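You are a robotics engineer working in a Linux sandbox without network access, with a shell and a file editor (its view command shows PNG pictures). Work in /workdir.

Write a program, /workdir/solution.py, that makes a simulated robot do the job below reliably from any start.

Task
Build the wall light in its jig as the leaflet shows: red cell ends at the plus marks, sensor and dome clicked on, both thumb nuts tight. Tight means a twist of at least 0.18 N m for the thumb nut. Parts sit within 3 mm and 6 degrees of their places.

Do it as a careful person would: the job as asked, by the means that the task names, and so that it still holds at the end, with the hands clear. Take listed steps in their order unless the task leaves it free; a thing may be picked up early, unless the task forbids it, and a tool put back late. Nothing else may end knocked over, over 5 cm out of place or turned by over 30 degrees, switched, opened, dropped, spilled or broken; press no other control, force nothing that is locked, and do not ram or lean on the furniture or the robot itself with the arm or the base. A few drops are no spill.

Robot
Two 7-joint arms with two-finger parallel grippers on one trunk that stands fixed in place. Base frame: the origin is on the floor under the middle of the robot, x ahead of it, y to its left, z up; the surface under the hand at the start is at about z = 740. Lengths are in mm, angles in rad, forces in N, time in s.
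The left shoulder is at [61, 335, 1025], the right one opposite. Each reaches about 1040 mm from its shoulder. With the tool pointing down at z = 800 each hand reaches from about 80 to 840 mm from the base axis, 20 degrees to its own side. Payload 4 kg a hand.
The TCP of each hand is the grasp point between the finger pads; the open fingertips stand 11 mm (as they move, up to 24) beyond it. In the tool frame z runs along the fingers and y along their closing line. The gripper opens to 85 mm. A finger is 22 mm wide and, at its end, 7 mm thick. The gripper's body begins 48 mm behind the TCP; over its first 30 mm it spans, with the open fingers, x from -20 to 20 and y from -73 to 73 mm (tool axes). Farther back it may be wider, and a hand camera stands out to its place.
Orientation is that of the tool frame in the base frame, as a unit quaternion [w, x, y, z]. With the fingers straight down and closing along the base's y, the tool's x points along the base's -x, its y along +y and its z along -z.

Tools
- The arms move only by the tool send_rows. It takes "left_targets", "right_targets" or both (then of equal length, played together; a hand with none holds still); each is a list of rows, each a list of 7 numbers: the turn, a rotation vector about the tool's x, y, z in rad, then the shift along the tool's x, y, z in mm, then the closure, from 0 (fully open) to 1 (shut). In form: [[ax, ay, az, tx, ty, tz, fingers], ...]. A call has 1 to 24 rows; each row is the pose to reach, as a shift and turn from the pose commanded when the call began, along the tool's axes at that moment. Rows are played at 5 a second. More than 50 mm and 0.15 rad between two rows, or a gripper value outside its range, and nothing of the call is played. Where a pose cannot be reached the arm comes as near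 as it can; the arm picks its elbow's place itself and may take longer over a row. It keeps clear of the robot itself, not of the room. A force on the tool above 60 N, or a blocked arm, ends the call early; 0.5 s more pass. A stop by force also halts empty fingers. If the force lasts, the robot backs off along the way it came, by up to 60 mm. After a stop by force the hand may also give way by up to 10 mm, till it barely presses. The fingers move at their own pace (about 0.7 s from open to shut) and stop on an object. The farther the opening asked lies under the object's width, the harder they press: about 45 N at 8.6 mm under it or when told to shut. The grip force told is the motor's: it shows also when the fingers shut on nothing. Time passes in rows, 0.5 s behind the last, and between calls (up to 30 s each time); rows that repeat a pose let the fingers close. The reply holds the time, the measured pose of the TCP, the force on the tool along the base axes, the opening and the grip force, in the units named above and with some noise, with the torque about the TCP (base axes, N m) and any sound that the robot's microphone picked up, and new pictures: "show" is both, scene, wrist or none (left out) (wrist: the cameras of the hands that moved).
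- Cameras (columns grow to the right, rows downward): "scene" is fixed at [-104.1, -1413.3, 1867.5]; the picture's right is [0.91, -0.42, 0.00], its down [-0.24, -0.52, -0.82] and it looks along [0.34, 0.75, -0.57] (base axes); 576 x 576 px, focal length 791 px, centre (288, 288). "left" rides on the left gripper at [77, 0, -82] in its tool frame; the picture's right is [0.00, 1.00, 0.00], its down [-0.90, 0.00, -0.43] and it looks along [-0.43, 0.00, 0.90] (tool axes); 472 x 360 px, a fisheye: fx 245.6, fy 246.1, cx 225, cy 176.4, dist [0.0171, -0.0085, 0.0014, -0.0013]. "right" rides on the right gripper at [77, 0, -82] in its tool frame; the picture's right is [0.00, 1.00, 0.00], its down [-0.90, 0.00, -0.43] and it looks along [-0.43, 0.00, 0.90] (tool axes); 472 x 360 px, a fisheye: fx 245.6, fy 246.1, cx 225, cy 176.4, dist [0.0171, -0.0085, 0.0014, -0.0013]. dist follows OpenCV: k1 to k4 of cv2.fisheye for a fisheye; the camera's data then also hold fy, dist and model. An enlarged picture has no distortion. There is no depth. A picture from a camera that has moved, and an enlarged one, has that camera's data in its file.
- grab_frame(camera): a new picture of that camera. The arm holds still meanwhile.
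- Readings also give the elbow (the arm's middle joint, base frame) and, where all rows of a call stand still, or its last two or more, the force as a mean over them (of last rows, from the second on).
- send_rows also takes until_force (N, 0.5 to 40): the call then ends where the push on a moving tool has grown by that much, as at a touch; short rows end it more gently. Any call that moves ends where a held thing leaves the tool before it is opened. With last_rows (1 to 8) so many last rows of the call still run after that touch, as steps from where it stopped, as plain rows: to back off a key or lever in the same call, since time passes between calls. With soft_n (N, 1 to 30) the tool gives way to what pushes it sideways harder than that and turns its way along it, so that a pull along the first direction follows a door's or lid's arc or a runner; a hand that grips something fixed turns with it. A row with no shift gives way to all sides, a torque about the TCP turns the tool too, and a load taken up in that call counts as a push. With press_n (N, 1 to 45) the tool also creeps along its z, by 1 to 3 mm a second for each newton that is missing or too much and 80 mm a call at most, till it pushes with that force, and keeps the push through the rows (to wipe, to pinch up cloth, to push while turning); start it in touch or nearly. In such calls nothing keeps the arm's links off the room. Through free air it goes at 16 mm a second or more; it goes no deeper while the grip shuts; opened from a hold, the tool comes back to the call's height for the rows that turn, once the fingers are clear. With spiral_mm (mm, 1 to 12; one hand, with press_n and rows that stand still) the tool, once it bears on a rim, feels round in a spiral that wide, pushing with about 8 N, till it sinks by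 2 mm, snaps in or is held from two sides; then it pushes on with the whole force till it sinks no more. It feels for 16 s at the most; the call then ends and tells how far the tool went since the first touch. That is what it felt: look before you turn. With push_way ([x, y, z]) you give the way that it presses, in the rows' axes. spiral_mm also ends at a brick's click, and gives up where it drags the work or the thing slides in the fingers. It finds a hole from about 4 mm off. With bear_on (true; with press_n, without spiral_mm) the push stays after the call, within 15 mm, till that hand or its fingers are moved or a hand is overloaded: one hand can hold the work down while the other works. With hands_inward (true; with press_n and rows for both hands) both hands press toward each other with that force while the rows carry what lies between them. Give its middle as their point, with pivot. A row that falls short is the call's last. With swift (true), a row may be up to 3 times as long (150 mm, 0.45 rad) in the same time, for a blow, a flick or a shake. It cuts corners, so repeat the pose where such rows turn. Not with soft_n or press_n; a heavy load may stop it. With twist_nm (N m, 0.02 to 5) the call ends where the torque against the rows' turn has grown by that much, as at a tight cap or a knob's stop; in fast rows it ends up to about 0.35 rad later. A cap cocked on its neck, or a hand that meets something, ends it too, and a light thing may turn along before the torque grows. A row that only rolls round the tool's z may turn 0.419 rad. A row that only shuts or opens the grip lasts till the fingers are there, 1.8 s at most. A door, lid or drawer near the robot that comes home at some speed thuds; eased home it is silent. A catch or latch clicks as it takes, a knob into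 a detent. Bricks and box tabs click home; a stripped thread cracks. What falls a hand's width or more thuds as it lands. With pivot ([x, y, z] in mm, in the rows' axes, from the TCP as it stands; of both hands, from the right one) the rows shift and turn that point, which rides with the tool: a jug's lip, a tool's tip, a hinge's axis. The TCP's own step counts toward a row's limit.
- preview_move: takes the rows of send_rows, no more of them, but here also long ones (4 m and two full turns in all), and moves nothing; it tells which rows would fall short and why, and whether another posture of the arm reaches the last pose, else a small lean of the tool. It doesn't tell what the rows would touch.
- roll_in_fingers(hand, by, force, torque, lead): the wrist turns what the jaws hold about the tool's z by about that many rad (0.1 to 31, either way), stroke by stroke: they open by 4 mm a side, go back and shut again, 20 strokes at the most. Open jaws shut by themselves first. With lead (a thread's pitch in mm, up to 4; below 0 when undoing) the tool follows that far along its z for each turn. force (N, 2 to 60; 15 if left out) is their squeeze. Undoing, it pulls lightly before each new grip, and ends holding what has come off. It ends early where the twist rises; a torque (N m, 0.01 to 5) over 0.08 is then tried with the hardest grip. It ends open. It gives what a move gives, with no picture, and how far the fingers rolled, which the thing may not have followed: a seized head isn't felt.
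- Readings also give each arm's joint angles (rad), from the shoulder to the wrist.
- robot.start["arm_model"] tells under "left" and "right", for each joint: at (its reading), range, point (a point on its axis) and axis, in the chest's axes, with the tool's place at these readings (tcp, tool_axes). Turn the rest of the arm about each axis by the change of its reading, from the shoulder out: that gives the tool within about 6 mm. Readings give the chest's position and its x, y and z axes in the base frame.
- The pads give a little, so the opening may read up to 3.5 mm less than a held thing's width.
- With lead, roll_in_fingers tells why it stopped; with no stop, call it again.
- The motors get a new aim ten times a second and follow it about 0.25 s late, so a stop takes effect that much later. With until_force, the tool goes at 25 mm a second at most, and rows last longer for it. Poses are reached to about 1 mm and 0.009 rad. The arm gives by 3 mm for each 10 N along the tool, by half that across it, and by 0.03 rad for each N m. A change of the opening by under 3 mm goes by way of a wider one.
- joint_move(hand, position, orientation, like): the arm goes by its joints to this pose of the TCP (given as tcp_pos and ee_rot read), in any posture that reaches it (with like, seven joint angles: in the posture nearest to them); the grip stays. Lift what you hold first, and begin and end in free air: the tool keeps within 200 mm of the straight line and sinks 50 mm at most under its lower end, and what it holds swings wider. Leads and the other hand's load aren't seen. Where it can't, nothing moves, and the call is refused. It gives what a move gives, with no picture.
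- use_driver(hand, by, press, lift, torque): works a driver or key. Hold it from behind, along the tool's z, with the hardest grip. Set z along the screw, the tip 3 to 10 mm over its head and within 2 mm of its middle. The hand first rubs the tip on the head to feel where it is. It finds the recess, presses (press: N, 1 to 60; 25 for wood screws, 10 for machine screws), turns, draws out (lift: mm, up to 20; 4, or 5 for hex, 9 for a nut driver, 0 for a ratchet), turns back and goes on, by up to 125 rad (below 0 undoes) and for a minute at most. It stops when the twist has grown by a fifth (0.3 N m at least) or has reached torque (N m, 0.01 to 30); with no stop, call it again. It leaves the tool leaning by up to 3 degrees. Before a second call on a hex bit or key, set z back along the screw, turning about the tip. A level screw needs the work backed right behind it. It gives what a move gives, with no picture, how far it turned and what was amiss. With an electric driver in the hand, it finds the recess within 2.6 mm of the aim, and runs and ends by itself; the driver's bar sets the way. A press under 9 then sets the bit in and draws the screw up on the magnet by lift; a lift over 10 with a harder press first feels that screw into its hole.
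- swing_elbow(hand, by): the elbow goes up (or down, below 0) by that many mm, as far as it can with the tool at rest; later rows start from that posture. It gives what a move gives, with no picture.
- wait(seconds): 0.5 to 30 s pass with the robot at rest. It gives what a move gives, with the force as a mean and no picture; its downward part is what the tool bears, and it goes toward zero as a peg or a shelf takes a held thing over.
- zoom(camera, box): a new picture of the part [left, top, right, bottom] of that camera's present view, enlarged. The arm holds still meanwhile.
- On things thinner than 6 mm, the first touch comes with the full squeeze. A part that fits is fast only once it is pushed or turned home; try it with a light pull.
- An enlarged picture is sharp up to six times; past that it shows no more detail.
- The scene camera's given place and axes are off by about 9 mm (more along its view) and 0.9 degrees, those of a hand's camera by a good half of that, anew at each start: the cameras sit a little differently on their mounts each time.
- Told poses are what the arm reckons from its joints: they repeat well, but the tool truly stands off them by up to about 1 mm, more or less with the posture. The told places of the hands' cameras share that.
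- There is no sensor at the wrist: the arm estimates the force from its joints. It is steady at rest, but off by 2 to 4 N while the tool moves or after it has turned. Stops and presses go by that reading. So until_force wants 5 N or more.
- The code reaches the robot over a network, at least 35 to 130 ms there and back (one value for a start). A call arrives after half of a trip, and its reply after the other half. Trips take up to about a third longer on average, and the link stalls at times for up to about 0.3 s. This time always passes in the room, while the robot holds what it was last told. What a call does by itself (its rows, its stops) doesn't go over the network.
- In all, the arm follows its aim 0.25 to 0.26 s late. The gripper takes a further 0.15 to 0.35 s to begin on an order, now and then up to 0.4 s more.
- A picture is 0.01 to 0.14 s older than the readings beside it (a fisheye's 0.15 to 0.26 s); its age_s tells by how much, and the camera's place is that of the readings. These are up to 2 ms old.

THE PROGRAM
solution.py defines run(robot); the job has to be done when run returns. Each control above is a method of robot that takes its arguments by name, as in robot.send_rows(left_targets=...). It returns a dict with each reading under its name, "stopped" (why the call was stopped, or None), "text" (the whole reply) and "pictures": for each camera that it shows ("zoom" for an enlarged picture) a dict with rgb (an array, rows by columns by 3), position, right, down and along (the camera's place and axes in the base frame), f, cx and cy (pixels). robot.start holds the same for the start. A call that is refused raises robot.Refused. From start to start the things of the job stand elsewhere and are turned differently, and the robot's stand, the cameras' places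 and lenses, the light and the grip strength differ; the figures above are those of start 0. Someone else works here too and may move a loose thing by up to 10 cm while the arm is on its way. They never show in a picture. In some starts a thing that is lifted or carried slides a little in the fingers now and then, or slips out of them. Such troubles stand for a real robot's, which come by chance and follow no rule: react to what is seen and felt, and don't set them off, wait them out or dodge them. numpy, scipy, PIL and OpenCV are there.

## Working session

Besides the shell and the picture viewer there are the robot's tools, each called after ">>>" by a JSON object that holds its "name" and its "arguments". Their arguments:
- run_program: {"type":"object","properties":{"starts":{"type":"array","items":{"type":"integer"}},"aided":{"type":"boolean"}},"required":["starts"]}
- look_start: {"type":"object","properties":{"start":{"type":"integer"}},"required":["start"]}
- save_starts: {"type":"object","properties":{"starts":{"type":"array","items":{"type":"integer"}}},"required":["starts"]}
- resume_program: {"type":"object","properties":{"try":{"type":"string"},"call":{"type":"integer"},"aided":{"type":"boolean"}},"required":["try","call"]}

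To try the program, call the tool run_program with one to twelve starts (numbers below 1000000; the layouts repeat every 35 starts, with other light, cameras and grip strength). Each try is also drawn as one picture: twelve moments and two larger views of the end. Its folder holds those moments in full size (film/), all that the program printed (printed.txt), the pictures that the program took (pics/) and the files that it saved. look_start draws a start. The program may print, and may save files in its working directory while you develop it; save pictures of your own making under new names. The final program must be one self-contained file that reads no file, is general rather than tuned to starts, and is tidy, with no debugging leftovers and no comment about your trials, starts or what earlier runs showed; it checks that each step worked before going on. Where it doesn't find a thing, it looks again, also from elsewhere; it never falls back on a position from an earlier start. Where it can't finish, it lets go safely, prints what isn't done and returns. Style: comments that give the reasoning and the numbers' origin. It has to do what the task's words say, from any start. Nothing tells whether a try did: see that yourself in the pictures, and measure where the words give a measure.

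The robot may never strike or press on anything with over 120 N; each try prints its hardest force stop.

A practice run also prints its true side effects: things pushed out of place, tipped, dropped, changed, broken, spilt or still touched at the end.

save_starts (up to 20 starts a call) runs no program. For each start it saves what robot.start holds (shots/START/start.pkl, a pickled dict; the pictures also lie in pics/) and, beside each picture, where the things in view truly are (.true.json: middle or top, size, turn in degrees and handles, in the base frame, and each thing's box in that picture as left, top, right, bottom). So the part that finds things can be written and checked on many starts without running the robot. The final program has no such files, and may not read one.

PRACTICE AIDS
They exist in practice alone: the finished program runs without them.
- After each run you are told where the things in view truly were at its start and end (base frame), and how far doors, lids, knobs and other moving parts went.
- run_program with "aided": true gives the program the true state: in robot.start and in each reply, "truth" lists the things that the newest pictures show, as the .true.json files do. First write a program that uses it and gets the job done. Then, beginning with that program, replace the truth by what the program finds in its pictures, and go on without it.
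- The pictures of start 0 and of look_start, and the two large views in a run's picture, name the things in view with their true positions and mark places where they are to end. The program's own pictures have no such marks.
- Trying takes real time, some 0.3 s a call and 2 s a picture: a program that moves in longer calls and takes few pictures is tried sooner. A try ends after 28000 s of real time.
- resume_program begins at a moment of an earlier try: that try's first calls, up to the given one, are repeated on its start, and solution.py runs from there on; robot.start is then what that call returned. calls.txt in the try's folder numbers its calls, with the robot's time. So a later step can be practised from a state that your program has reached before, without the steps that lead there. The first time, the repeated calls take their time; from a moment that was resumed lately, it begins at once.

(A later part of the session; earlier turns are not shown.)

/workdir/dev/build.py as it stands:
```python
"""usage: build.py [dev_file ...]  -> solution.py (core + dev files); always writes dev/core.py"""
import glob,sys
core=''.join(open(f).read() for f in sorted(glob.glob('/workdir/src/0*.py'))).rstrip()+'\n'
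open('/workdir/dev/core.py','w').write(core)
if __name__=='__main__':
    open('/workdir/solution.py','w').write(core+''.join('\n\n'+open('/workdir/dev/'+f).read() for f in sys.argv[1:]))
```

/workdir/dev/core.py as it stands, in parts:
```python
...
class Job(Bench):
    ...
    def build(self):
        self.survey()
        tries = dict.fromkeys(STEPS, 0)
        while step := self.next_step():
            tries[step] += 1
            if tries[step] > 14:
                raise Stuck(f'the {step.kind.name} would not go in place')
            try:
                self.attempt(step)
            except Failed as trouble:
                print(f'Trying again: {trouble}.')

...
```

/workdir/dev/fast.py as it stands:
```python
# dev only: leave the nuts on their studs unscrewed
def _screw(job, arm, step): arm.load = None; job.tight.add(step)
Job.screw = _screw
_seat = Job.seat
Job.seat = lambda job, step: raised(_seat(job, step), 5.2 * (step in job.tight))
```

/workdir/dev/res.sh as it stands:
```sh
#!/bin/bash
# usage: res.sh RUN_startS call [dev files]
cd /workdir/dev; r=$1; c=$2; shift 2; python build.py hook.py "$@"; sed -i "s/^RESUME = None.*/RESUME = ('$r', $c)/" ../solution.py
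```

>>> {"name": "resume_program", "arguments": {"try": "034_start30", "call": 311, "aided": true}}

```text
start 30: the program ran to its end; ended at 715 s after 84 calls; force stops 0; side effects: none; picture: runs/037_start30/film.png
truly, at the start (base frame, mm): back case middle [645.0, 214.0, 771.0], turned -90.0 degrees; light hood middle [624.0, -102.0, 761.0], turned -89.0 degrees; lamp strip middle [715.0, 140.0, 755.0], turned -90.0 degrees; lithium cell middle [457.0, 429.0, 749.0], turned -141.0 degrees; lithium cell middle [393.0, 304.0, 749.0], turned 30.0 degrees; lithium cell middle [434.0, 143.0, 749.0], turned -40.0 degrees; driver board middle [670.0, 457.0, 749.0], turned -114.0 degrees; reflector cup middle [373.0, -313.0, 748.0], turned 115.0 degrees; reflector cup middle [411.0, -97.0, 748.0], turned -112.0 degrees; reflector cup middle [441.0, -332.0, 748.0], turned 32.0 degrees; reflector cup middle [569.0, -317.0, 748.0], turned 41.0 degrees; reflector cup middle [320.0, -148.0, 748.0], turned -78.0 degrees; reflector cup middle [469.0, -219.0, 748.0], turned -81.0 degrees; triple lens middle [435.0, 42.0, 745.0], turned 83.0 degrees; triple lens middle [820.0, -267.0, 745.0], turned 54.0 degrees; sensor block middle [794.0, 404.0, 749.0], turned -123.0 degrees
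truly, at the end (base frame, mm): back case middle [533.0, 41.0, 777.0], turned -90.0 degrees; light hood middle [626.0, -102.0, 761.0], turned -90.0 degrees; lamp strip middle [534.0, 41.0, 774.0], turned -90.0 degrees; driver board middle [533.0, -64.0, 759.0], turned -90.0 degrees; reflector cup middle [534.0, -55.0, 781.0], turned 114.0 degrees; reflector cup middle [533.0, 75.0, 781.0], turned -111.0 degrees; reflector cup middle [534.0, 7.0, 781.0], turned 45.0 degrees; reflector cup middle [534.0, -24.0, 781.0], turned -63.0 degrees; triple lens middle [533.0, -24.0, 786.0], turned -90.0 degrees; triple lens middle [534.0, 106.0, 786.0], turned 90.0 degrees; sensor block middle [534.0, 41.0, 782.0], turned -90.0 degrees; sensor dome middle [630.0, -352.0, 749.0], turned 53.0 degrees; thumb nut middle [447.0, 243.0, 747.0], turned -98.0 degrees; thumb nut middle [520.0, -221.0, 747.0], turned -87.0 degrees; plug block middle [593.0, -570.0, 750.0], turned -90.0 degrees; lower shell middle [513.0, -641.0, 751.0], turned -90.0 degrees
```

```bash
cd /workdir/dev; grep -v "reg v\|carrier\|cup" ../runs/037_start30/out.txt | cut -c1-150 | head -70
```

```text
[2 0] STEP 14 lens
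[4 575] PICK lens [474. 118. 750.] tilt=172 left cost=26.9 open=31 lean=[-0.  0.  0.] yaw=-77
[5 575]   fit#0 v2 lens m=0.54 d=[-0.78  0.39 -0.54] [-6 -6 -5] z=755.4
[6 579]   lowered err=[-0.1 -0.  -0.3] [-1  6 -3] F=[ 0.9 -0.1 -0.1]
[10 585] STEP 14 lens
[11 588] PICK lens [426. 106. 750.] tilt=171 left cost=13.1 open=51 lean=[0. 0. 0.] yaw=-76
[12 588]   fit#1 v3 lens m=0.01 d=[ 0.96 -0.34  0.63] [0 2 2] z=754.8
[12 588] PRINT Trying again: the lens is not where it was seen.
[20 597] EXAMINE#0 v6 lens [465. 114. 748.] -> [465.9 115.5 745.1] tilt=180 m=0.98 cpu=11
[20 597] STEP 14 lens
[21 612] PICK lens [466. 116. 745.] tilt=180 left cost=26.9 open=43 lean=[-0.  0.  0.] yaw=-85
[22 612]   fit#2 v7 lens m=0.63 d=[-0.67  0.09 -0.44] [ 6  0 -4] z=750.8
[23 616]   lowered err=[ 0.3 -0.2 -0.5] [-2 -3 -1] F=[ 0.1 -0.9  0.5]
[24 618]    > send_rows {'until_force': 8} stopped in row 9 (left hand): the force on the tool changed by as much as was asked; the commanded pose now
[27 622] STEP 14 lens
[28 624] PICK lens [439. 112. 746.] tilt=180 left cost=12.4 open=51 lean=[0. 0. 0.] yaw=-84
[29 624]   fit#3 v8 lens m=0.32 d=[ 0.37 -5.13 -0.73] [ 1 11  5] z=751.5
[30 628]   lowered err=[-0.4 -0.1 -1. ] [-1  0  5] F=[-0.5 -1.3  0.3]
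[31 630]   gripped w=32.8 dheld=[-0.17 -0.12 -0.76] [ 0 -1  5] F=[-0.7 -0.9  1.5]
[31 630] PUTDOWN [380.   0. 740.]
[36 641]   elbow [ 234.1 -416.9 1398. ] -> [ 234.1 -416.9 1398. ]
[38 644]   elbow [ 302.9 -516.9 1313. ] -> [ 317.1 -467.9 1328.1]
[39 645]   elbow [ 317.1 -467.9 1328.1] -> [ 317.1 -467.9 1328.1]
[41 648]   elbow [ 386.9 -540.  1185.9] -> [ 407.1 -491.9 1199.1]
[44 652]   elbow [ 267.9  384.  1386.8] -> [ 260.  358. 1394.]
[46 655]   elbow [ 351.1  436.9 1308.9] -> [ 345.9  373.1 1330. ]
[47 656]   elbow [ 345.9  373.1 1330. ] -> [ 345.9  373.1 1330. ]
[55 668]   elbow [ 426.   454.2 1191.1] -> [ 429.1  438.2 1194.9]
[60 675]   elbow [ 417.  -481.1 1188. ] -> [ 418.  -481.  1187.1]
[68 690]   lowered err=[-0.1  0.1 -0.6] [2 2 0] F=[-0.7  2.1 -1.3]
[70 693] STEP 14 lens
[71 695] PICK lens [380.   0. 745.] tilt=0 right cost=2.6 open=51 lean=[-0. -0.  0.] yaw=0
[72 695]   fit#4 v9 lens m=0.83 d=[ 0.37  0.56 -0.23] [0 0 7] z=739.8
[73 699]   lowered err=[ 0.3 -0.6 -0.1] [2 2 1] F=[-1.3 -0.2  0. ]
[75 700]   fit#5 v10 lens m=0.82 d=[ 0.02  0.08 -0.19] [-2  0  0] z=739.8
[75 700]   gripped w=32.8 dheld=[-0.05  0.03  0.04] [-4 -1 -1] F=[-1.5  0.1 -0.4]
[78 704]   fit#6 v11 lens m=0.72 d=[-0.34  0.03 -0.47] [-1  2  0] z=808.0
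[78 704]   fit#7 v11 lens m=0.76 d=[-0.5  -0.08 -0.68] [-14   6   0] z=807.8
[78 704]   hold d=[ 0.01  0.03 -0.  ] [-1  2  0]
[80 709]   lowered err=[-0.5  0.5  0.7] [ 2 -1 -3] F=[-0.3 -0.7  4.1]
[80 709] INSERT lens ok=True calls=2
[83 711]   fit#8 v13 lens m=0.67 d=[0.74 1.25 0.35] [ 0 -6 -2] z=780.7
[83 711] SEAT lens shows=True sits=True off=[0.76 1.33 0.35] [ 0 -6 -2]
[83 711] PRINT The wall light is built.
[84 715] END real 171 cpu 17
```

```bash
cd /workdir/dev; ./res.sh 031_start28 335 fast.py; echo "del STEPS[16:]" >> ../solution.py; sed -i 's/tries\[step\] > 14/tries[step] > 7/' ../solution.py
```

```text
(no output)
```

>>> {"name": "resume_program", "arguments": {"try": "031_start28", "call": 335, "aided": true}}

```text
start 28: the program ran to its end; ended at 744 s after 125 calls; force stops 0; side effects: none; picture: runs/038_start28/film.png
truly, at the start (base frame, mm): back case middle [677.0, 139.0, 771.0], turned -90.0 degrees; light hood middle [684.0, -170.0, 761.0], turned -91.0 degrees; lamp strip middle [765.0, 90.0, 755.0], turned -90.0 degrees; lithium cell middle [451.0, 339.0, 749.0], turned -15.0 degrees; lithium cell middle [389.0, 254.0, 749.0], turned -159.0 degrees; lithium cell middle [375.0, 114.0, 749.0], turned 123.0 degrees; driver board middle [606.0, 408.0, 749.0], turned -104.0 degrees; reflector cup middle [589.0, -277.0, 748.0], turned -155.0 degrees; reflector cup middle [737.0, -352.0, 748.0], turned -156.0 degrees; reflector cup middle [506.0, -107.0, 748.0], turned 23.0 degrees; reflector cup middle [571.0, -444.0, 748.0], turned -117.0 degrees; reflector cup middle [452.0, -282.0, 748.0], turned 114.0 degrees; reflector cup middle [393.0, -138.0, 748.0], turned -109.0 degrees; triple lens middle [484.0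, 1.0, 745.0], turned -59.0 degrees; triple lens middle [634.0, -366.0, 745.0], turned 8.0 degrees; sensor block middle [742.0, 410.0, 749.0], turned 175.0 degrees
truly, at the end (base frame, mm): back case middle [584.0, -10.0, 777.0], turned -90.0 degrees; light hood middle [584.0, -11.0, 779.0], turned -90.0 degrees; lamp strip middle [584.0, -10.0, 774.0], turned -90.0 degrees; driver board middle [584.0, -114.0, 759.0], turned -90.0 degrees; reflector cup middle [584.0, -75.0, 781.0], turned -125.0 degrees; reflector cup middle [584.0, 24.0, 781.0], turned -158.0 degrees; reflector cup middle [585.0, -44.0, 781.0], turned 99.0 degrees; reflector cup middle [584.0, 86.0, 781.0], turned -27.0 degrees; reflector cup middle [585.0, -106.0, 781.0], turned 144.0 degrees; reflector cup middle [584.0, 55.0, 781.0], turned -99.0 degrees; triple lens middle [585.0, -75.0, 786.0], turned -91.0 degrees; triple lens middle [585.0, 54.0, 786.0], turned 90.0 degrees; sensor block middle [584.0, -10.0, 782.0], turned -180.0 degrees; sensor dome middle [805.0, -323.0, 749.0], turned 140.0 degrees; thumb nut middle [680.0, 382.0, 747.0], turned 146.0 degrees; thumb nut middle [758.0, -126.0, 747.0], turned 1.0 degrees
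```

```bash
cd /workdir/dev; grep -v "reg v\|carrier\|cup\|fit#\|elbow\|hold d" ../runs/038_start28/out.txt | cut -c1-150 | head -70;  ./res.sh 031_start25 350 fast.py; sed -i 's/tries\[step\] > 14/tries[step] > 7/' ../solution.py
```

```text
[2 0] STEP 13 lens
[4 573] PICK lens [485.   0. 745.] tilt=0 right cost=2.2 open=51 lean=[-0. -0.  0.] yaw=-59
[6 577]   lowered err=[-0.   0.2  0.2] [-4 -3 -1] F=[ 0.3 -1.4  0.8]
[8 578]   gripped w=32.9 dheld=[-0.02 -0.23  0.04] [-1  5  0] F=[ 0.5 -1.1  1.1]
[13 586]   lowered err=[0.9 0.2 0.4] [-1 -2 -2] F=[0.2 0.3 4.7]
[13 586] INSERT lens ok=True calls=2
[16 589] SEAT lens shows=True sits=True off=[ 0.06  1.25 -0.6 ] [-9  7 -6]
[16 589] STEP 14 lens
[17 594] PICK hood [ 683. -169.  760.] tilt=0 right cost=0.8 open=72 lean=[-0. -0.  0.] yaw=-91
[20 597]   lowered err=[-0.1  0.4 -1.3] [-5 -1  1] F=[ 0.9 -1.5  1.7]
[22 599]   gripped w=53.9 dheld=[-0.46  0.13  1.33] [ 6  0 -1] F=[-0.2 -2.   1.6]
[22 599] PUTDOWN [460.   0. 740.]
[24 606]   lowered err=[ 0.8 -0.5  0.2] [ 2  1 -3] F=[2.1 0.  2.9]
[26 608] STEP 14 lens
[27 611] PICK lens [ 627. -205.  747.] tilt=19 right cost=5.9 open=51 lean=[ 6. -0.  0.] yaw=-106
[29 615]   lowered err=[-0.2 -0.2 -0.2] [-3  4 -2] F=[-3.   0.   0.3]
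[31 617]   gripped w=32.9 dheld=[0.68 0.37 0.47] [-2  3  0] F=[-2.9  0.2 -0.1]
[36 625]    > send_rows {'until_force': 7} stopped in row 10 (right hand): the force on the tool changed by as much as was asked; the commanded pose n
[36 625]   lowered err=[-0.2  0.9  6.3] [ 1  2 -2] F=[ 0.5  0.8 -0.6]
[38 628]    > send_rows {'until_force': 7} stopped in row 5 (right hand): the force on the tool changed by as much as was asked; the commanded pose no
[38 628]   lowered err=[-0.1  1.1  6.6] [ 0  0 -2] F=[0.7 0.3 0.7]
[40 630]    > send_rows {'until_force': 7} stopped in row 5 (right hand): the force on the tool changed by as much as was asked; the commanded pose no
[40 630]   lowered err=[0.3 0.8 6.8] [ 0  0 -2] F=[0.9 2.9 0.8]
[42 632]    > send_rows {'until_force': 7} stopped in row 4 (right hand): the force on the tool changed by as much as was asked; the commanded pose no
[42 632]   lowered err=[0.3 0.3 6.3] [ 0  0 -2] F=[ 0.1 -2.8  0.5]
[44 634]    > send_rows {'until_force': 7} stopped in row 5 (right hand): the force on the tool changed by as much as was asked; the commanded pose no
[44 634]   lowered err=[0.5 0.3 6.7] [ 0  0 -2] F=[ 1.3 -0.8  1.3]
[46 636]    > send_rows {'until_force': 7} stopped in row 4 (right hand): the force on the tool changed by as much as was asked; the commanded pose no
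[46 636]   lowered err=[0.6 0.4 6.5] [ 0  0 -2] F=[0.  0.5 2.3]
[48 639]    > send_rows {'until_force': 7} stopped in row 5 (right hand): the force on the tool changed by as much as was asked; the commanded pose no
[48 639]   lowered err=[0.2 0.3 6.3] [ 0  0 -2] F=[ 0.9 -0.4  1. ]
[50 641]    > send_rows {'until_force': 7} stopped in row 5 (right hand): the force on the tool changed by as much as was asked; the commanded pose no
[50 641]   lowered err=[0.  0.5 6.5] [ 0  0 -2] F=[-0.1 -1.5  1.2]
[52 643]    > send_rows {'until_force': 7} stopped in row 5 (right hand): the force on the tool changed by as much as was asked; the commanded pose no
[52 643]   lowered err=[0.3 0.3 6.6] [3 2 2] F=[ 0.8  0.  -0.5]
[54 646]    > send_rows {'until_force': 7} stopped in row 5 (right hand): the force on the tool changed by as much as was asked; the commanded pose no
[54 646]   lowered err=[0.2 0.5 6.4] [5 2 3] F=[-0.7  0.1  1.6]
[56 647] INSERT lens ok=False calls=22
[61 654]    > send_rows {'until_force': 7} stopped in row 9 (right hand): the force on the tool changed by as much as was asked; the commanded pose no
[61 654]   lowered err=[-0.2  0.4  6.4] [7 1 1] F=[ 0.2 -0.6 -0.3]
[63 656]    > send_rows {'until_force': 7} stopped in row 5 (right hand): the force on the tool changed by as much as was asked; the commanded pose no
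[63 656]   lowered err=[0.2 0.5 6.4] [3 5 2] F=[-0.6 -0.8 -0.9]
[65 658]    > send_rows {'until_force': 7} stopped in row 5 (right hand): the force on the tool changed by as much as was asked; the commanded pose no
[65 658]   lowered err=[-0.4  0.7  7. ] [ 0 -1  2] F=[-0.5 -1.1  2.4]
[67 661]    > send_rows {'until_force': 7} stopped in row 5 (right hand): the force on the tool changed by as much as was asked; the commanded pose no
[67 661]   lowered err=[ 0.7 -0.   6.2] [ 0 -1  2] F=[-2.3  0.4  0.9]
[69 663]    > send_rows {'until_force': 7} stopped in row 4 (right hand): the force on the tool changed by as much as was asked; the commanded pose no
[69 663]   lowered err=[-0.2  0.3  7.1] [ 4 -2  4] F=[0.9 0.4 2. ]
[71 665]    > send_rows {'until_force': 7} stopped in row 5 (right hand): the force on the tool changed by as much as was asked; the commanded pose no
[71 665]   lowered err=[0.6 0.1 6.4] [ 2  4 -4] F=[-1.6  2.   1. ]
[73 667]    > send_rows {'until_force': 7} stopped in row 4 (right hand): the force on the tool changed by as much as was asked; the commanded pose no
[73 667]   lowered err=[ 0.6 -0.1  6.6] [ 2  4 -4] F=[1.  0.  2.2]
[75 669]    > send_rows {'until_force': 7} stopped in row 4 (right hand): the force on the tool changed by as much as was asked; the commanded pose no
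[75 669]   lowered err=[ 0.1 -0.   6.9] [ 2  1 -4] F=[-0.2 -1.8  2.3]
[77 672]    > send_rows {'until_force': 7} stopped in row 5 (right hand): the force on the tool changed by as much as was asked; the commanded pose no
[77 672]   lowered err=[-0.3  0.2  6.7] [0 1 1] F=[ 0.6 -0.4  1.5]
[79 674]    > send_rows {'until_force': 7} stopped in row 5 (right hand): the force on the tool changed by as much as was asked; the commanded pose no
[79 674]   lowered err=[0.4 0.6 6.8] [-2 -2  0] F=[ 0.9  1.4 -0.6]
[81 675] INSERT lens ok=False calls=22
[81 675] PRINT Trying again: the lens does not go into its seat.
[81 675] PUTDOWN [340.   0. 740.]
[83 683]    > send_rows {'until_force': 6} stopped in row 7 (right hand): the force on the tool changed by as much as was asked; the commanded pose no
[83 683]   lowered err=[-0.6  0.4  1.8] [-2  2 -1] F=[-2.1 -2.1 -0.1]
[85 685] STEP 14 lens
[93 694] SEAT lens shows=True sits=True off=[0.44 1.91 0.32] [-6 -3 -1]
[93 694] STEP 14 lens
[97 704] PICK lens [340.  -0. 745.] tilt=0 left cost=2.6 open=51 lean=[-0. -0.  0.] yaw=-60
[99 707]   lowered err=[-0.3 -0.3  1.1] [-2  1 -2] F=[0.5 0.9 1.2]
[101 709]   gripped w=32.9 dheld=[-0.13  0.03 -0.96] [-1  2  2] F=[0.7 0.8 0.7]
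[106 718]   lowered err=[ 0.5 -0.4  0.5] [ 0 -4  3] F=[-0.1 -1.   5. ]
```

>>> {"name": "resume_program", "arguments": {"try": "031_start25", "call": 361, "aided": true}}

```text
start 25: the program ran to its end; ended at 725 s after 61 calls; force stops 0; side effects: none; picture: runs/039_start25/film.png
truly, at the start (base frame, mm): back case middle [635.0, 169.0, 771.0], turned -94.0 degrees; light hood middle [636.0, -155.0, 761.0], turned -90.0 degrees; lamp strip middle [715.0, 90.0, 755.0], turned -90.0 degrees; lithium cell middle [455.0, 355.0, 751.0], turned 130.0 degrees; lithium cell middle [508.0, 264.0, 753.0], turned 0.0 degrees; lithium cell middle [362.0, 234.0, 749.0], turned -45.0 degrees; driver board middle [403.0, 113.0, 749.0], turned 145.0 degrees; reflector cup middle [349.0, -423.0, 748.0], turned -38.0 degrees; reflector cup middle [516.0, -408.0, 748.0], turned 108.0 degrees; reflector cup middle [413.0, -54.0, 748.0], turned -147.0 degrees; reflector cup middle [467.0, -52.0, 748.0], turned -169.0 degrees; reflector cup middle [373.0, -156.0, 748.0], turned 92.0 degrees; reflector cup middle [451.0, -208.0, 748.0], turned -140.0 degrees; triple lens middle [710.0, -175.0, 745.0], turned -76.0 degrees; triple lens middle [533.0, -329.0, 745.0], turned -176.0 degrees; sensor block middle [388.0, 291.0, 749.0], turned 180.0 degrees
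truly, at the end (base frame, mm): back case middle [533.0, -9.0, 777.0], turned -90.0 degrees; light hood middle [534.0, -9.0, 779.0], turned -90.0 degrees; triple lens middle [534.0, -74.0, 786.0], turned -90.0 degrees; triple lens middle [533.0, 58.0, 786.0], turned -90.0 degrees; sensor dome middle [534.0, -9.0, 805.0], turned 106.0 degrees; thumb nut middle [533.0, 118.0, 808.0], turned 177.0 degrees; thumb nut middle [533.0, -136.0, 808.0], turned -178.0 degrees; plug block middle [593.0, -620.0, 750.0], turned -90.0 degrees; lower shell middle [513.0, -691.0, 751.0], turned -90.0 degrees; torch battery middle [598.0, -690.0, 752.0], turned -90.0 degrees
```

```bash
cd /workdir/dev; grep -v "reg v\|carrier\|cup\|elbow\|hold d" ../runs/039_start25/out.txt | cut -c1-150 | head -70
```

```text
[2 0] STEP 18 thumb nut
[4 626] PICK thumb nut [ 671. -399.  747.] tilt=0 right cost=0.4 open=43 lean=[-0. -0.  0.] yaw=15
[5 626]   fit#0 v2 thumb nut m=0.02 d=[ 6.22 -7.92 -0.37] [0 0 0] z=739.6
[5 626] PRINT Trying again: the thumb nut is not where it was seen.
[13 636] EXAMINE#0 v5 thumb nut [ 534. -187.  748.] -> [ 542.  -187.5  755.1] tilt=90 m=0.57 cpu=2
[13 636] STEP 18 thumb nut
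[14 642] PICK thumb nut [ 542. -188.  755.] tilt=90 right cost=15.7 open=43 lean=[ -0. -49.   0.] yaw=-25
[15 642]   fit#1 v6 thumb nut m=0.46 d=[ 2.61 -0.53 -0.98] [-10  14   1] z=752.4
[16 646]   lowered err=[-0.1  0.1  3.3] [-4  4  0] F=[-1.2  0.3  6.9]
[17 647]   lowered err=[-0.   0.2  3.3] [-4  7 -2] F=[-3.2 -0.3  6.1]
[17 647] PRINT Trying again: the fingers met something above the thumb nut.
[25 657] EXAMINE#1 v9 thumb nut [ 539. -187.  748.] -> [ 541.4 -187.4  753.1] tilt=90 m=0.86 cpu=2
[25 657] STEP 18 thumb nut
[30 670] PICK thumb nut [ 541. -187.  753.] tilt=90 right cost=19.1 open=43 lean=[-0. 49.  0.] yaw=156
[31 670]   fit#2 v10 thumb nut m=0.30 d=[ 0.85  0.24 -0.48] [ 6 -1  1] z=753.9
[31 670] PRINT Trying again: the thumb nut is not where it was seen.
[40 681] EXAMINE#2 v13 thumb nut [ 546. -188.  748.] -> [ 541.6 -186.6  753.3] tilt=91 m=0.67 cpu=2
[40 681] STEP 18 thumb nut
[41 689] PICK thumb nut [ 542. -187.  753.] tilt=91 right cost=19.4 open=43 lean=[-0. 49.  0.] yaw=150
[42 689]   fit#3 v14 thumb nut m=0.24 d=[ 1.92  0.01 -0.44] [ 6 -3  0] z=755.4
[43 692]   lowered err=[-0.1  0.2 -0.2] [-1 -4  0] F=[-0.6  1.7 -0.7]
[44 694]   gripped w=25.6 dheld=[ 0.46  0.03 -0.32] [2 0 1] F=[-0.7  1.1 -0.7]
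[44 694] PUTDOWN [420.   0. 740.]
[46 701]   lowered err=[0.4 0.1 0.4] [ 1 -3  1] F=[0.7 0.4 3.1]
[48 704] STEP 18 thumb nut
[49 707] PICK thumb nut [420.   0. 747.] tilt=0 right cost=0.9 open=43 lean=[-0. -0.  0.] yaw=150
[50 707]   fit#4 v15 thumb nut m=0.54 d=[-1.38 -0.39  0.58] [0 0 0] z=740.6
[51 710]   lowered err=[ 0.1 -0.1  0.4] [-2 -1  4] F=[-1.1  0.5  0. ]
[53 712]   fit#5 v16 thumb nut m=0.51 d=[ 0.19 -0.01  0.66] [-3  2  0] z=740.7
[53 712]   gripped w=25.6 dheld=[-0.17 -0.07 -0.44] [-5 -1 -4] F=[-1.   0.3  0.1]
[55 715]   fit#6 v17 thumb nut m=0.48 d=[0.34 0.05 0.4 ] [0 1 0] z=827.9
[55 715]   fit#7 v17 thumb nut m=0.48 d=[0.45 0.06 0.52] [0 0 0] z=828.0
[57 719]    > send_rows {'until_force': 7} stopped in row 10 (right hand): the force on the tool changed by as much as was asked; the commanded pose n
[57 719]   lowered err=[-0.  -0.3  4.7] [ 2 -1  0] F=[ 0.6 -0.2  1.4]
[57 719] INSERT thumb nut ok=True calls=2
[60 722]   fit#8 v18 thumb nut m=0.52 d=[-0.5   0.78  0.4 ] [-3 -2  0] z=800.4
[60 722] SEAT thumb nut shows=True sits=True off=[-0.45  0.81  0.4 ] [-3 -2  0]
[60 722] PRINT The wall light is built.
[61 725] END real 159 cpu 13
```

```bash
cd /workdir; ls; wc -l src/*.py; ls runs | tail -15; cat dev/build.py; cat dev/hook.py
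```

```text
dev
pics
runs
shots
solution.py
src
src_v2_020
src_v2_025
src_v2_026
src_v2_031
start0
tmp
   192 src/01_geometry.py
   178 src/02_parts.py
   202 src/03_vision.py
   248 src/04_find.py
   245 src/05_arm.py
   226 src/06_plan.py
   241 src/07_bench.py
   427 src/08_job.py
  1959 total
031_start25
031_start28
031_start29
031_start3
031_start30
031_start31
031_start33
032_start29
033_start31
034_start30
035_start30
036_start30
037_start30
038_start28
039_start25
"""usage: build.py [dev_file ...]  -> solution.py (core + dev files); always writes dev/core.py"""
import glob,sys
core=''.join(open(f).read() for f in sorted(glob.glob('/workdir/src/0*.py'))).rstrip()+'\n'
open('/workdir/dev/core.py','w').write(core)
if __name__=='__main__':
    open('/workdir/solution.py','w').write(core+''.join('\n\n'+open('/workdir/dev/'+f).read() for f in sys.argv[1:]))
# ======== development logging (not part of the final program)
import pickle as _pk, time as _time, traceback as _tb, builtins as _bi, os as _os
np.set_printoptions(suppress=True, precision=2, linewidth=220)
_out = open('out.txt', 'w'); _V = []; _F = []; _N = [0, 0.0]; _R = []
def _say(*a): _bi.print(f'[{_N[0]} {_N[1]:.0f}]', *a, file=_out, flush=True)
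def print(*a): _say('PRINT', *a)
def _six(T): return f'{T[:3,3].round(2)} {(turn_of(T)*1000).round().astype(int)}'
class _Robot:
    def __init__(s, r): s._r = r; s.start = r.start; s.Refused = r.Refused
    def __getattr__(s, n):
        f = getattr(s._r, n)
        def g(**k):
            _N[0] += 1; r = f(**k); _R.append((n, k, r)); _N[1] = r.get('time', _N[1]) or _N[1]
            ex = [l for l in r['text'].split('\n') if l and not l.startswith(('time', 'left_', 'right_', 'chest', 'left joints allow', 'right joints allow'))]
            if ex and n not in ('zoom', 'grab_frame') and not k.get('show'): _say('   >', n, {a: b for a, b in k.items() if 'targets' not in a and a != 'push_way'}, ' / '.join(ex)[:400])
            return r
        return g
def _wrap(obj, name, after=None, before=None):
    f = obj[name] if isinstance(obj, dict) else getattr(obj, name, None)
    if f is None: return
    def g(*a, **k):
        b = before(*a, **k) if before else None
        r = f(*a, **k)
        if after: after(r, b, *a, **k)
        return r
    obj.__setitem__(name, g) if isinstance(obj, dict) else setattr(obj, name, g)
def _view(v, b, arm, pic): v.id = len(_V); _V.append(dict(pic=pic, hand=v.hand, width=v.width, mount=arm.mount, side=arm.side, call=_N[0]))
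_wrap(Arm, 'view', _view)
def _state(job): return [(t.kind.name, t.pose, t in job.fixed) for t in job.fixed + job.loose]
def _meas(r, g, job, view, thing, spread, spans=None):
    _F.append(dict(view=view.id, kind=thing.kind.name, guess=g, at=r[0], match=r[1], spread=spread, spans=spans, others=[(t.kind.name, t.pose) for t in job.fixed + job.loose if t is not thing]))
    _say(f'  fit#{len(_F)-1} v{view.id} {thing.kind.name} m={r[1]:.2f} d={_six(inv(g) @ r[0])} z={r[0][2,3]:.1f}')
_wrap(Job, 'measure', _meas, lambda job, view, thing, *a, **k: thing.pose)
_wrap(Job, 'pick', lambda r, b, job, t, p: _say(f'  gripped w={p.arm.width} dheld={_six(inv(p.hold.held) @ p.arm.held)} F={p.arm.force}'))
_wrap(Job, 'inspect', None, lambda job, t, p: _say(f'PICK {t.kind.name} {t.middle.round()} tilt={np.degrees(tilt_of(t.pose)):.0f} {p.arm.side} cost={p.cost:.1f} open={p.opening:.0f} lean={np.degrees(lean_and_yaw(inv(p.hold.held))[0]).round()} yaw={np.degrees(lean_and_yaw(p.hand)[1]):.0f}'))
_wrap(Job, 'survey', lambda r, b, job: (_say('SURVEY', round(job.table, 1), ' '.join(f'{t.kind.name.split()[-1]}({t.middle[0]:.0f},{t.middle[1]:.0f}){t.score:.1f}' for t in job.fixed + job.loose))))
_wrap(Arm, 'lower', lambda r, b, arm, goal, *a, **k: _say(f'  lowered err={(arm.pose[:3,3]-goal[:3,3]).round(1)} {(turn_of(arm.pose @ inv(goal))*1000).round().astype(int)} F={arm.force}'))
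_wrap(Arm, 'roll', lambda r, b, arm, *a, **k: _say(f'  rolled d={(arm.pose[:3,3]-b).round(1)} F={arm.force} T={_R[-1][2][arm.side+"_torque"]}'), lambda arm, *a, **k: arm.pose[:3, 3])
_wrap(Job, 'insert', lambda r, b, job, arm, step, *a: _say(f'INSERT {step.kind.name} ok={r} calls={_N[0]-b}'), lambda *a: _N[0])
_wrap(Job, 'check_hold', lambda r, b, job, arm, *a: _say(f'  hold d={_six(inv(nearest_alike(arm.load.kind, b, arm.held)) @ arm.held)}'), lambda job, arm, *a: arm.held)
_wrap(Job, 'put_down', None, lambda job, arm, spots: _say('PUTDOWN', spots[0][:3, 3].round()))
_wrap(Job, 'look_at_seat', lambda r, b, job, arm, t, step: _say(f'SEAT {t.kind.name} shows={r} sits={job.sits(t, step)} off={_six(inv(nearest_alike(t.kind, job.seat(step), t.pose)) @ t.pose)}'))
_X = []
def _exam(r, b, job, kind, spot):
    _X.append(dict(views=[len(_V) - 2, len(_V) - 1], kind=kind.name, spot=spot, things=_state(job), table=job.table, at=r and r.pose, truth=_R[-1][2].get('truth')))
    _say(f'EXAMINE#{len(_X)-1} v{len(_V)-1} {kind.name} {spot.round()} ->', r and f'{r.middle.round(1)} tilt={np.degrees(tilt_of(r.pose)):.0f} m={r.score-1:.2f}', f'cpu={_time.process_time()-b:.0f}')
_wrap(Job, 'examine', _exam, lambda *a: _time.process_time())
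_S = {}; _ALL = list(STEPS)
def _snap(job, step, *a):
    k = _ALL.index(step); things = job.fixed + job.loose
    _say(f'STEP {k} {step.kind.name}')
    _S[_N[0]] = dict(things=_state(job), scores=[t.score for t in things], done={_ALL.index(s): things.index(t) for s, t in job.done.items()}, clicks=job.call.clicks, tight=[_ALL.index(s) for s in job.tight], arms=[(a.mount, a.asked) for a in job.arms], table=job.table, room=job.room_map, foreign=job.foreign)
_wrap(Job, 'attempt', None, _snap)
_wrap(Arm, 'lift_elbow', lambda r, b, arm, *a: _N[0] > b[0] and _say('  elbow', b[1], '->', arm.elbow), lambda arm, *a: (_N[0], arm.elbow))
RESUME = None  # (run, call number in out.txt)
def _restore(job, snap):
    kinds = {k.name: k for k in KIT}
    job.table, job.room_map, job.call.clicks, job.tight = snap['table'], snap['room'], snap['clicks'], {_ALL[k] for k in snap['tight']}
    job.foreign = snap.get('foreign', job.foreign)
    for a, s in zip(job.arms, snap['arms']): a.mount, a.asked = s
    for (n, p, fx), sc in zip(snap['things'], snap['scores']): (job.fixed if fx else job.loose).append(Thing(kinds[n], p, sc))
    job.done = {_ALL[k]: job.fixed[i] for k, i in snap['done'].items()}
_run = run
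def run(robot):
    t0 = _time.time()
    try:
        if RESUME:
            Job.survey = lambda job: _restore(job, _pk.load(open(f'/workdir/runs/{RESUME[0]}/log.pkl', 'rb'))['snaps'][RESUME[1]])
        _run(_Robot(robot))
    except Exception:
        _say(_tb.format_exc())
    finally:
        _say('END real', round(_time.time() - t0), 'cpu', round(_time.process_time())); _pk.dump(dict(views=_V, fits=_F, snaps=_S, calls=_R, start=robot.start, exams=_X), open('log.pkl', 'wb'))
_wrap(Job, 'register', lambda r, b, job, v, spot, part: _say(f'  reg v{v.id} err={(apply(r, spot) - spot).round(1)} {yaw_of(r)*1000:.0f} m={_LAST[0]:.2f}'))
_LAST = [0]
_wrap(globals(), 'fit', lambda r, b, *a, **k: _LAST.__setitem__(0, r[1]))
_wrap(Job, 'see_seat', lambda r, b, job, v, step, part: _say(f'  carrier d={_six(inv(b) @ job.seat(step))} m={_LAST[0]:.2f}'), lambda job, v, step, part: job.seat(step))
```

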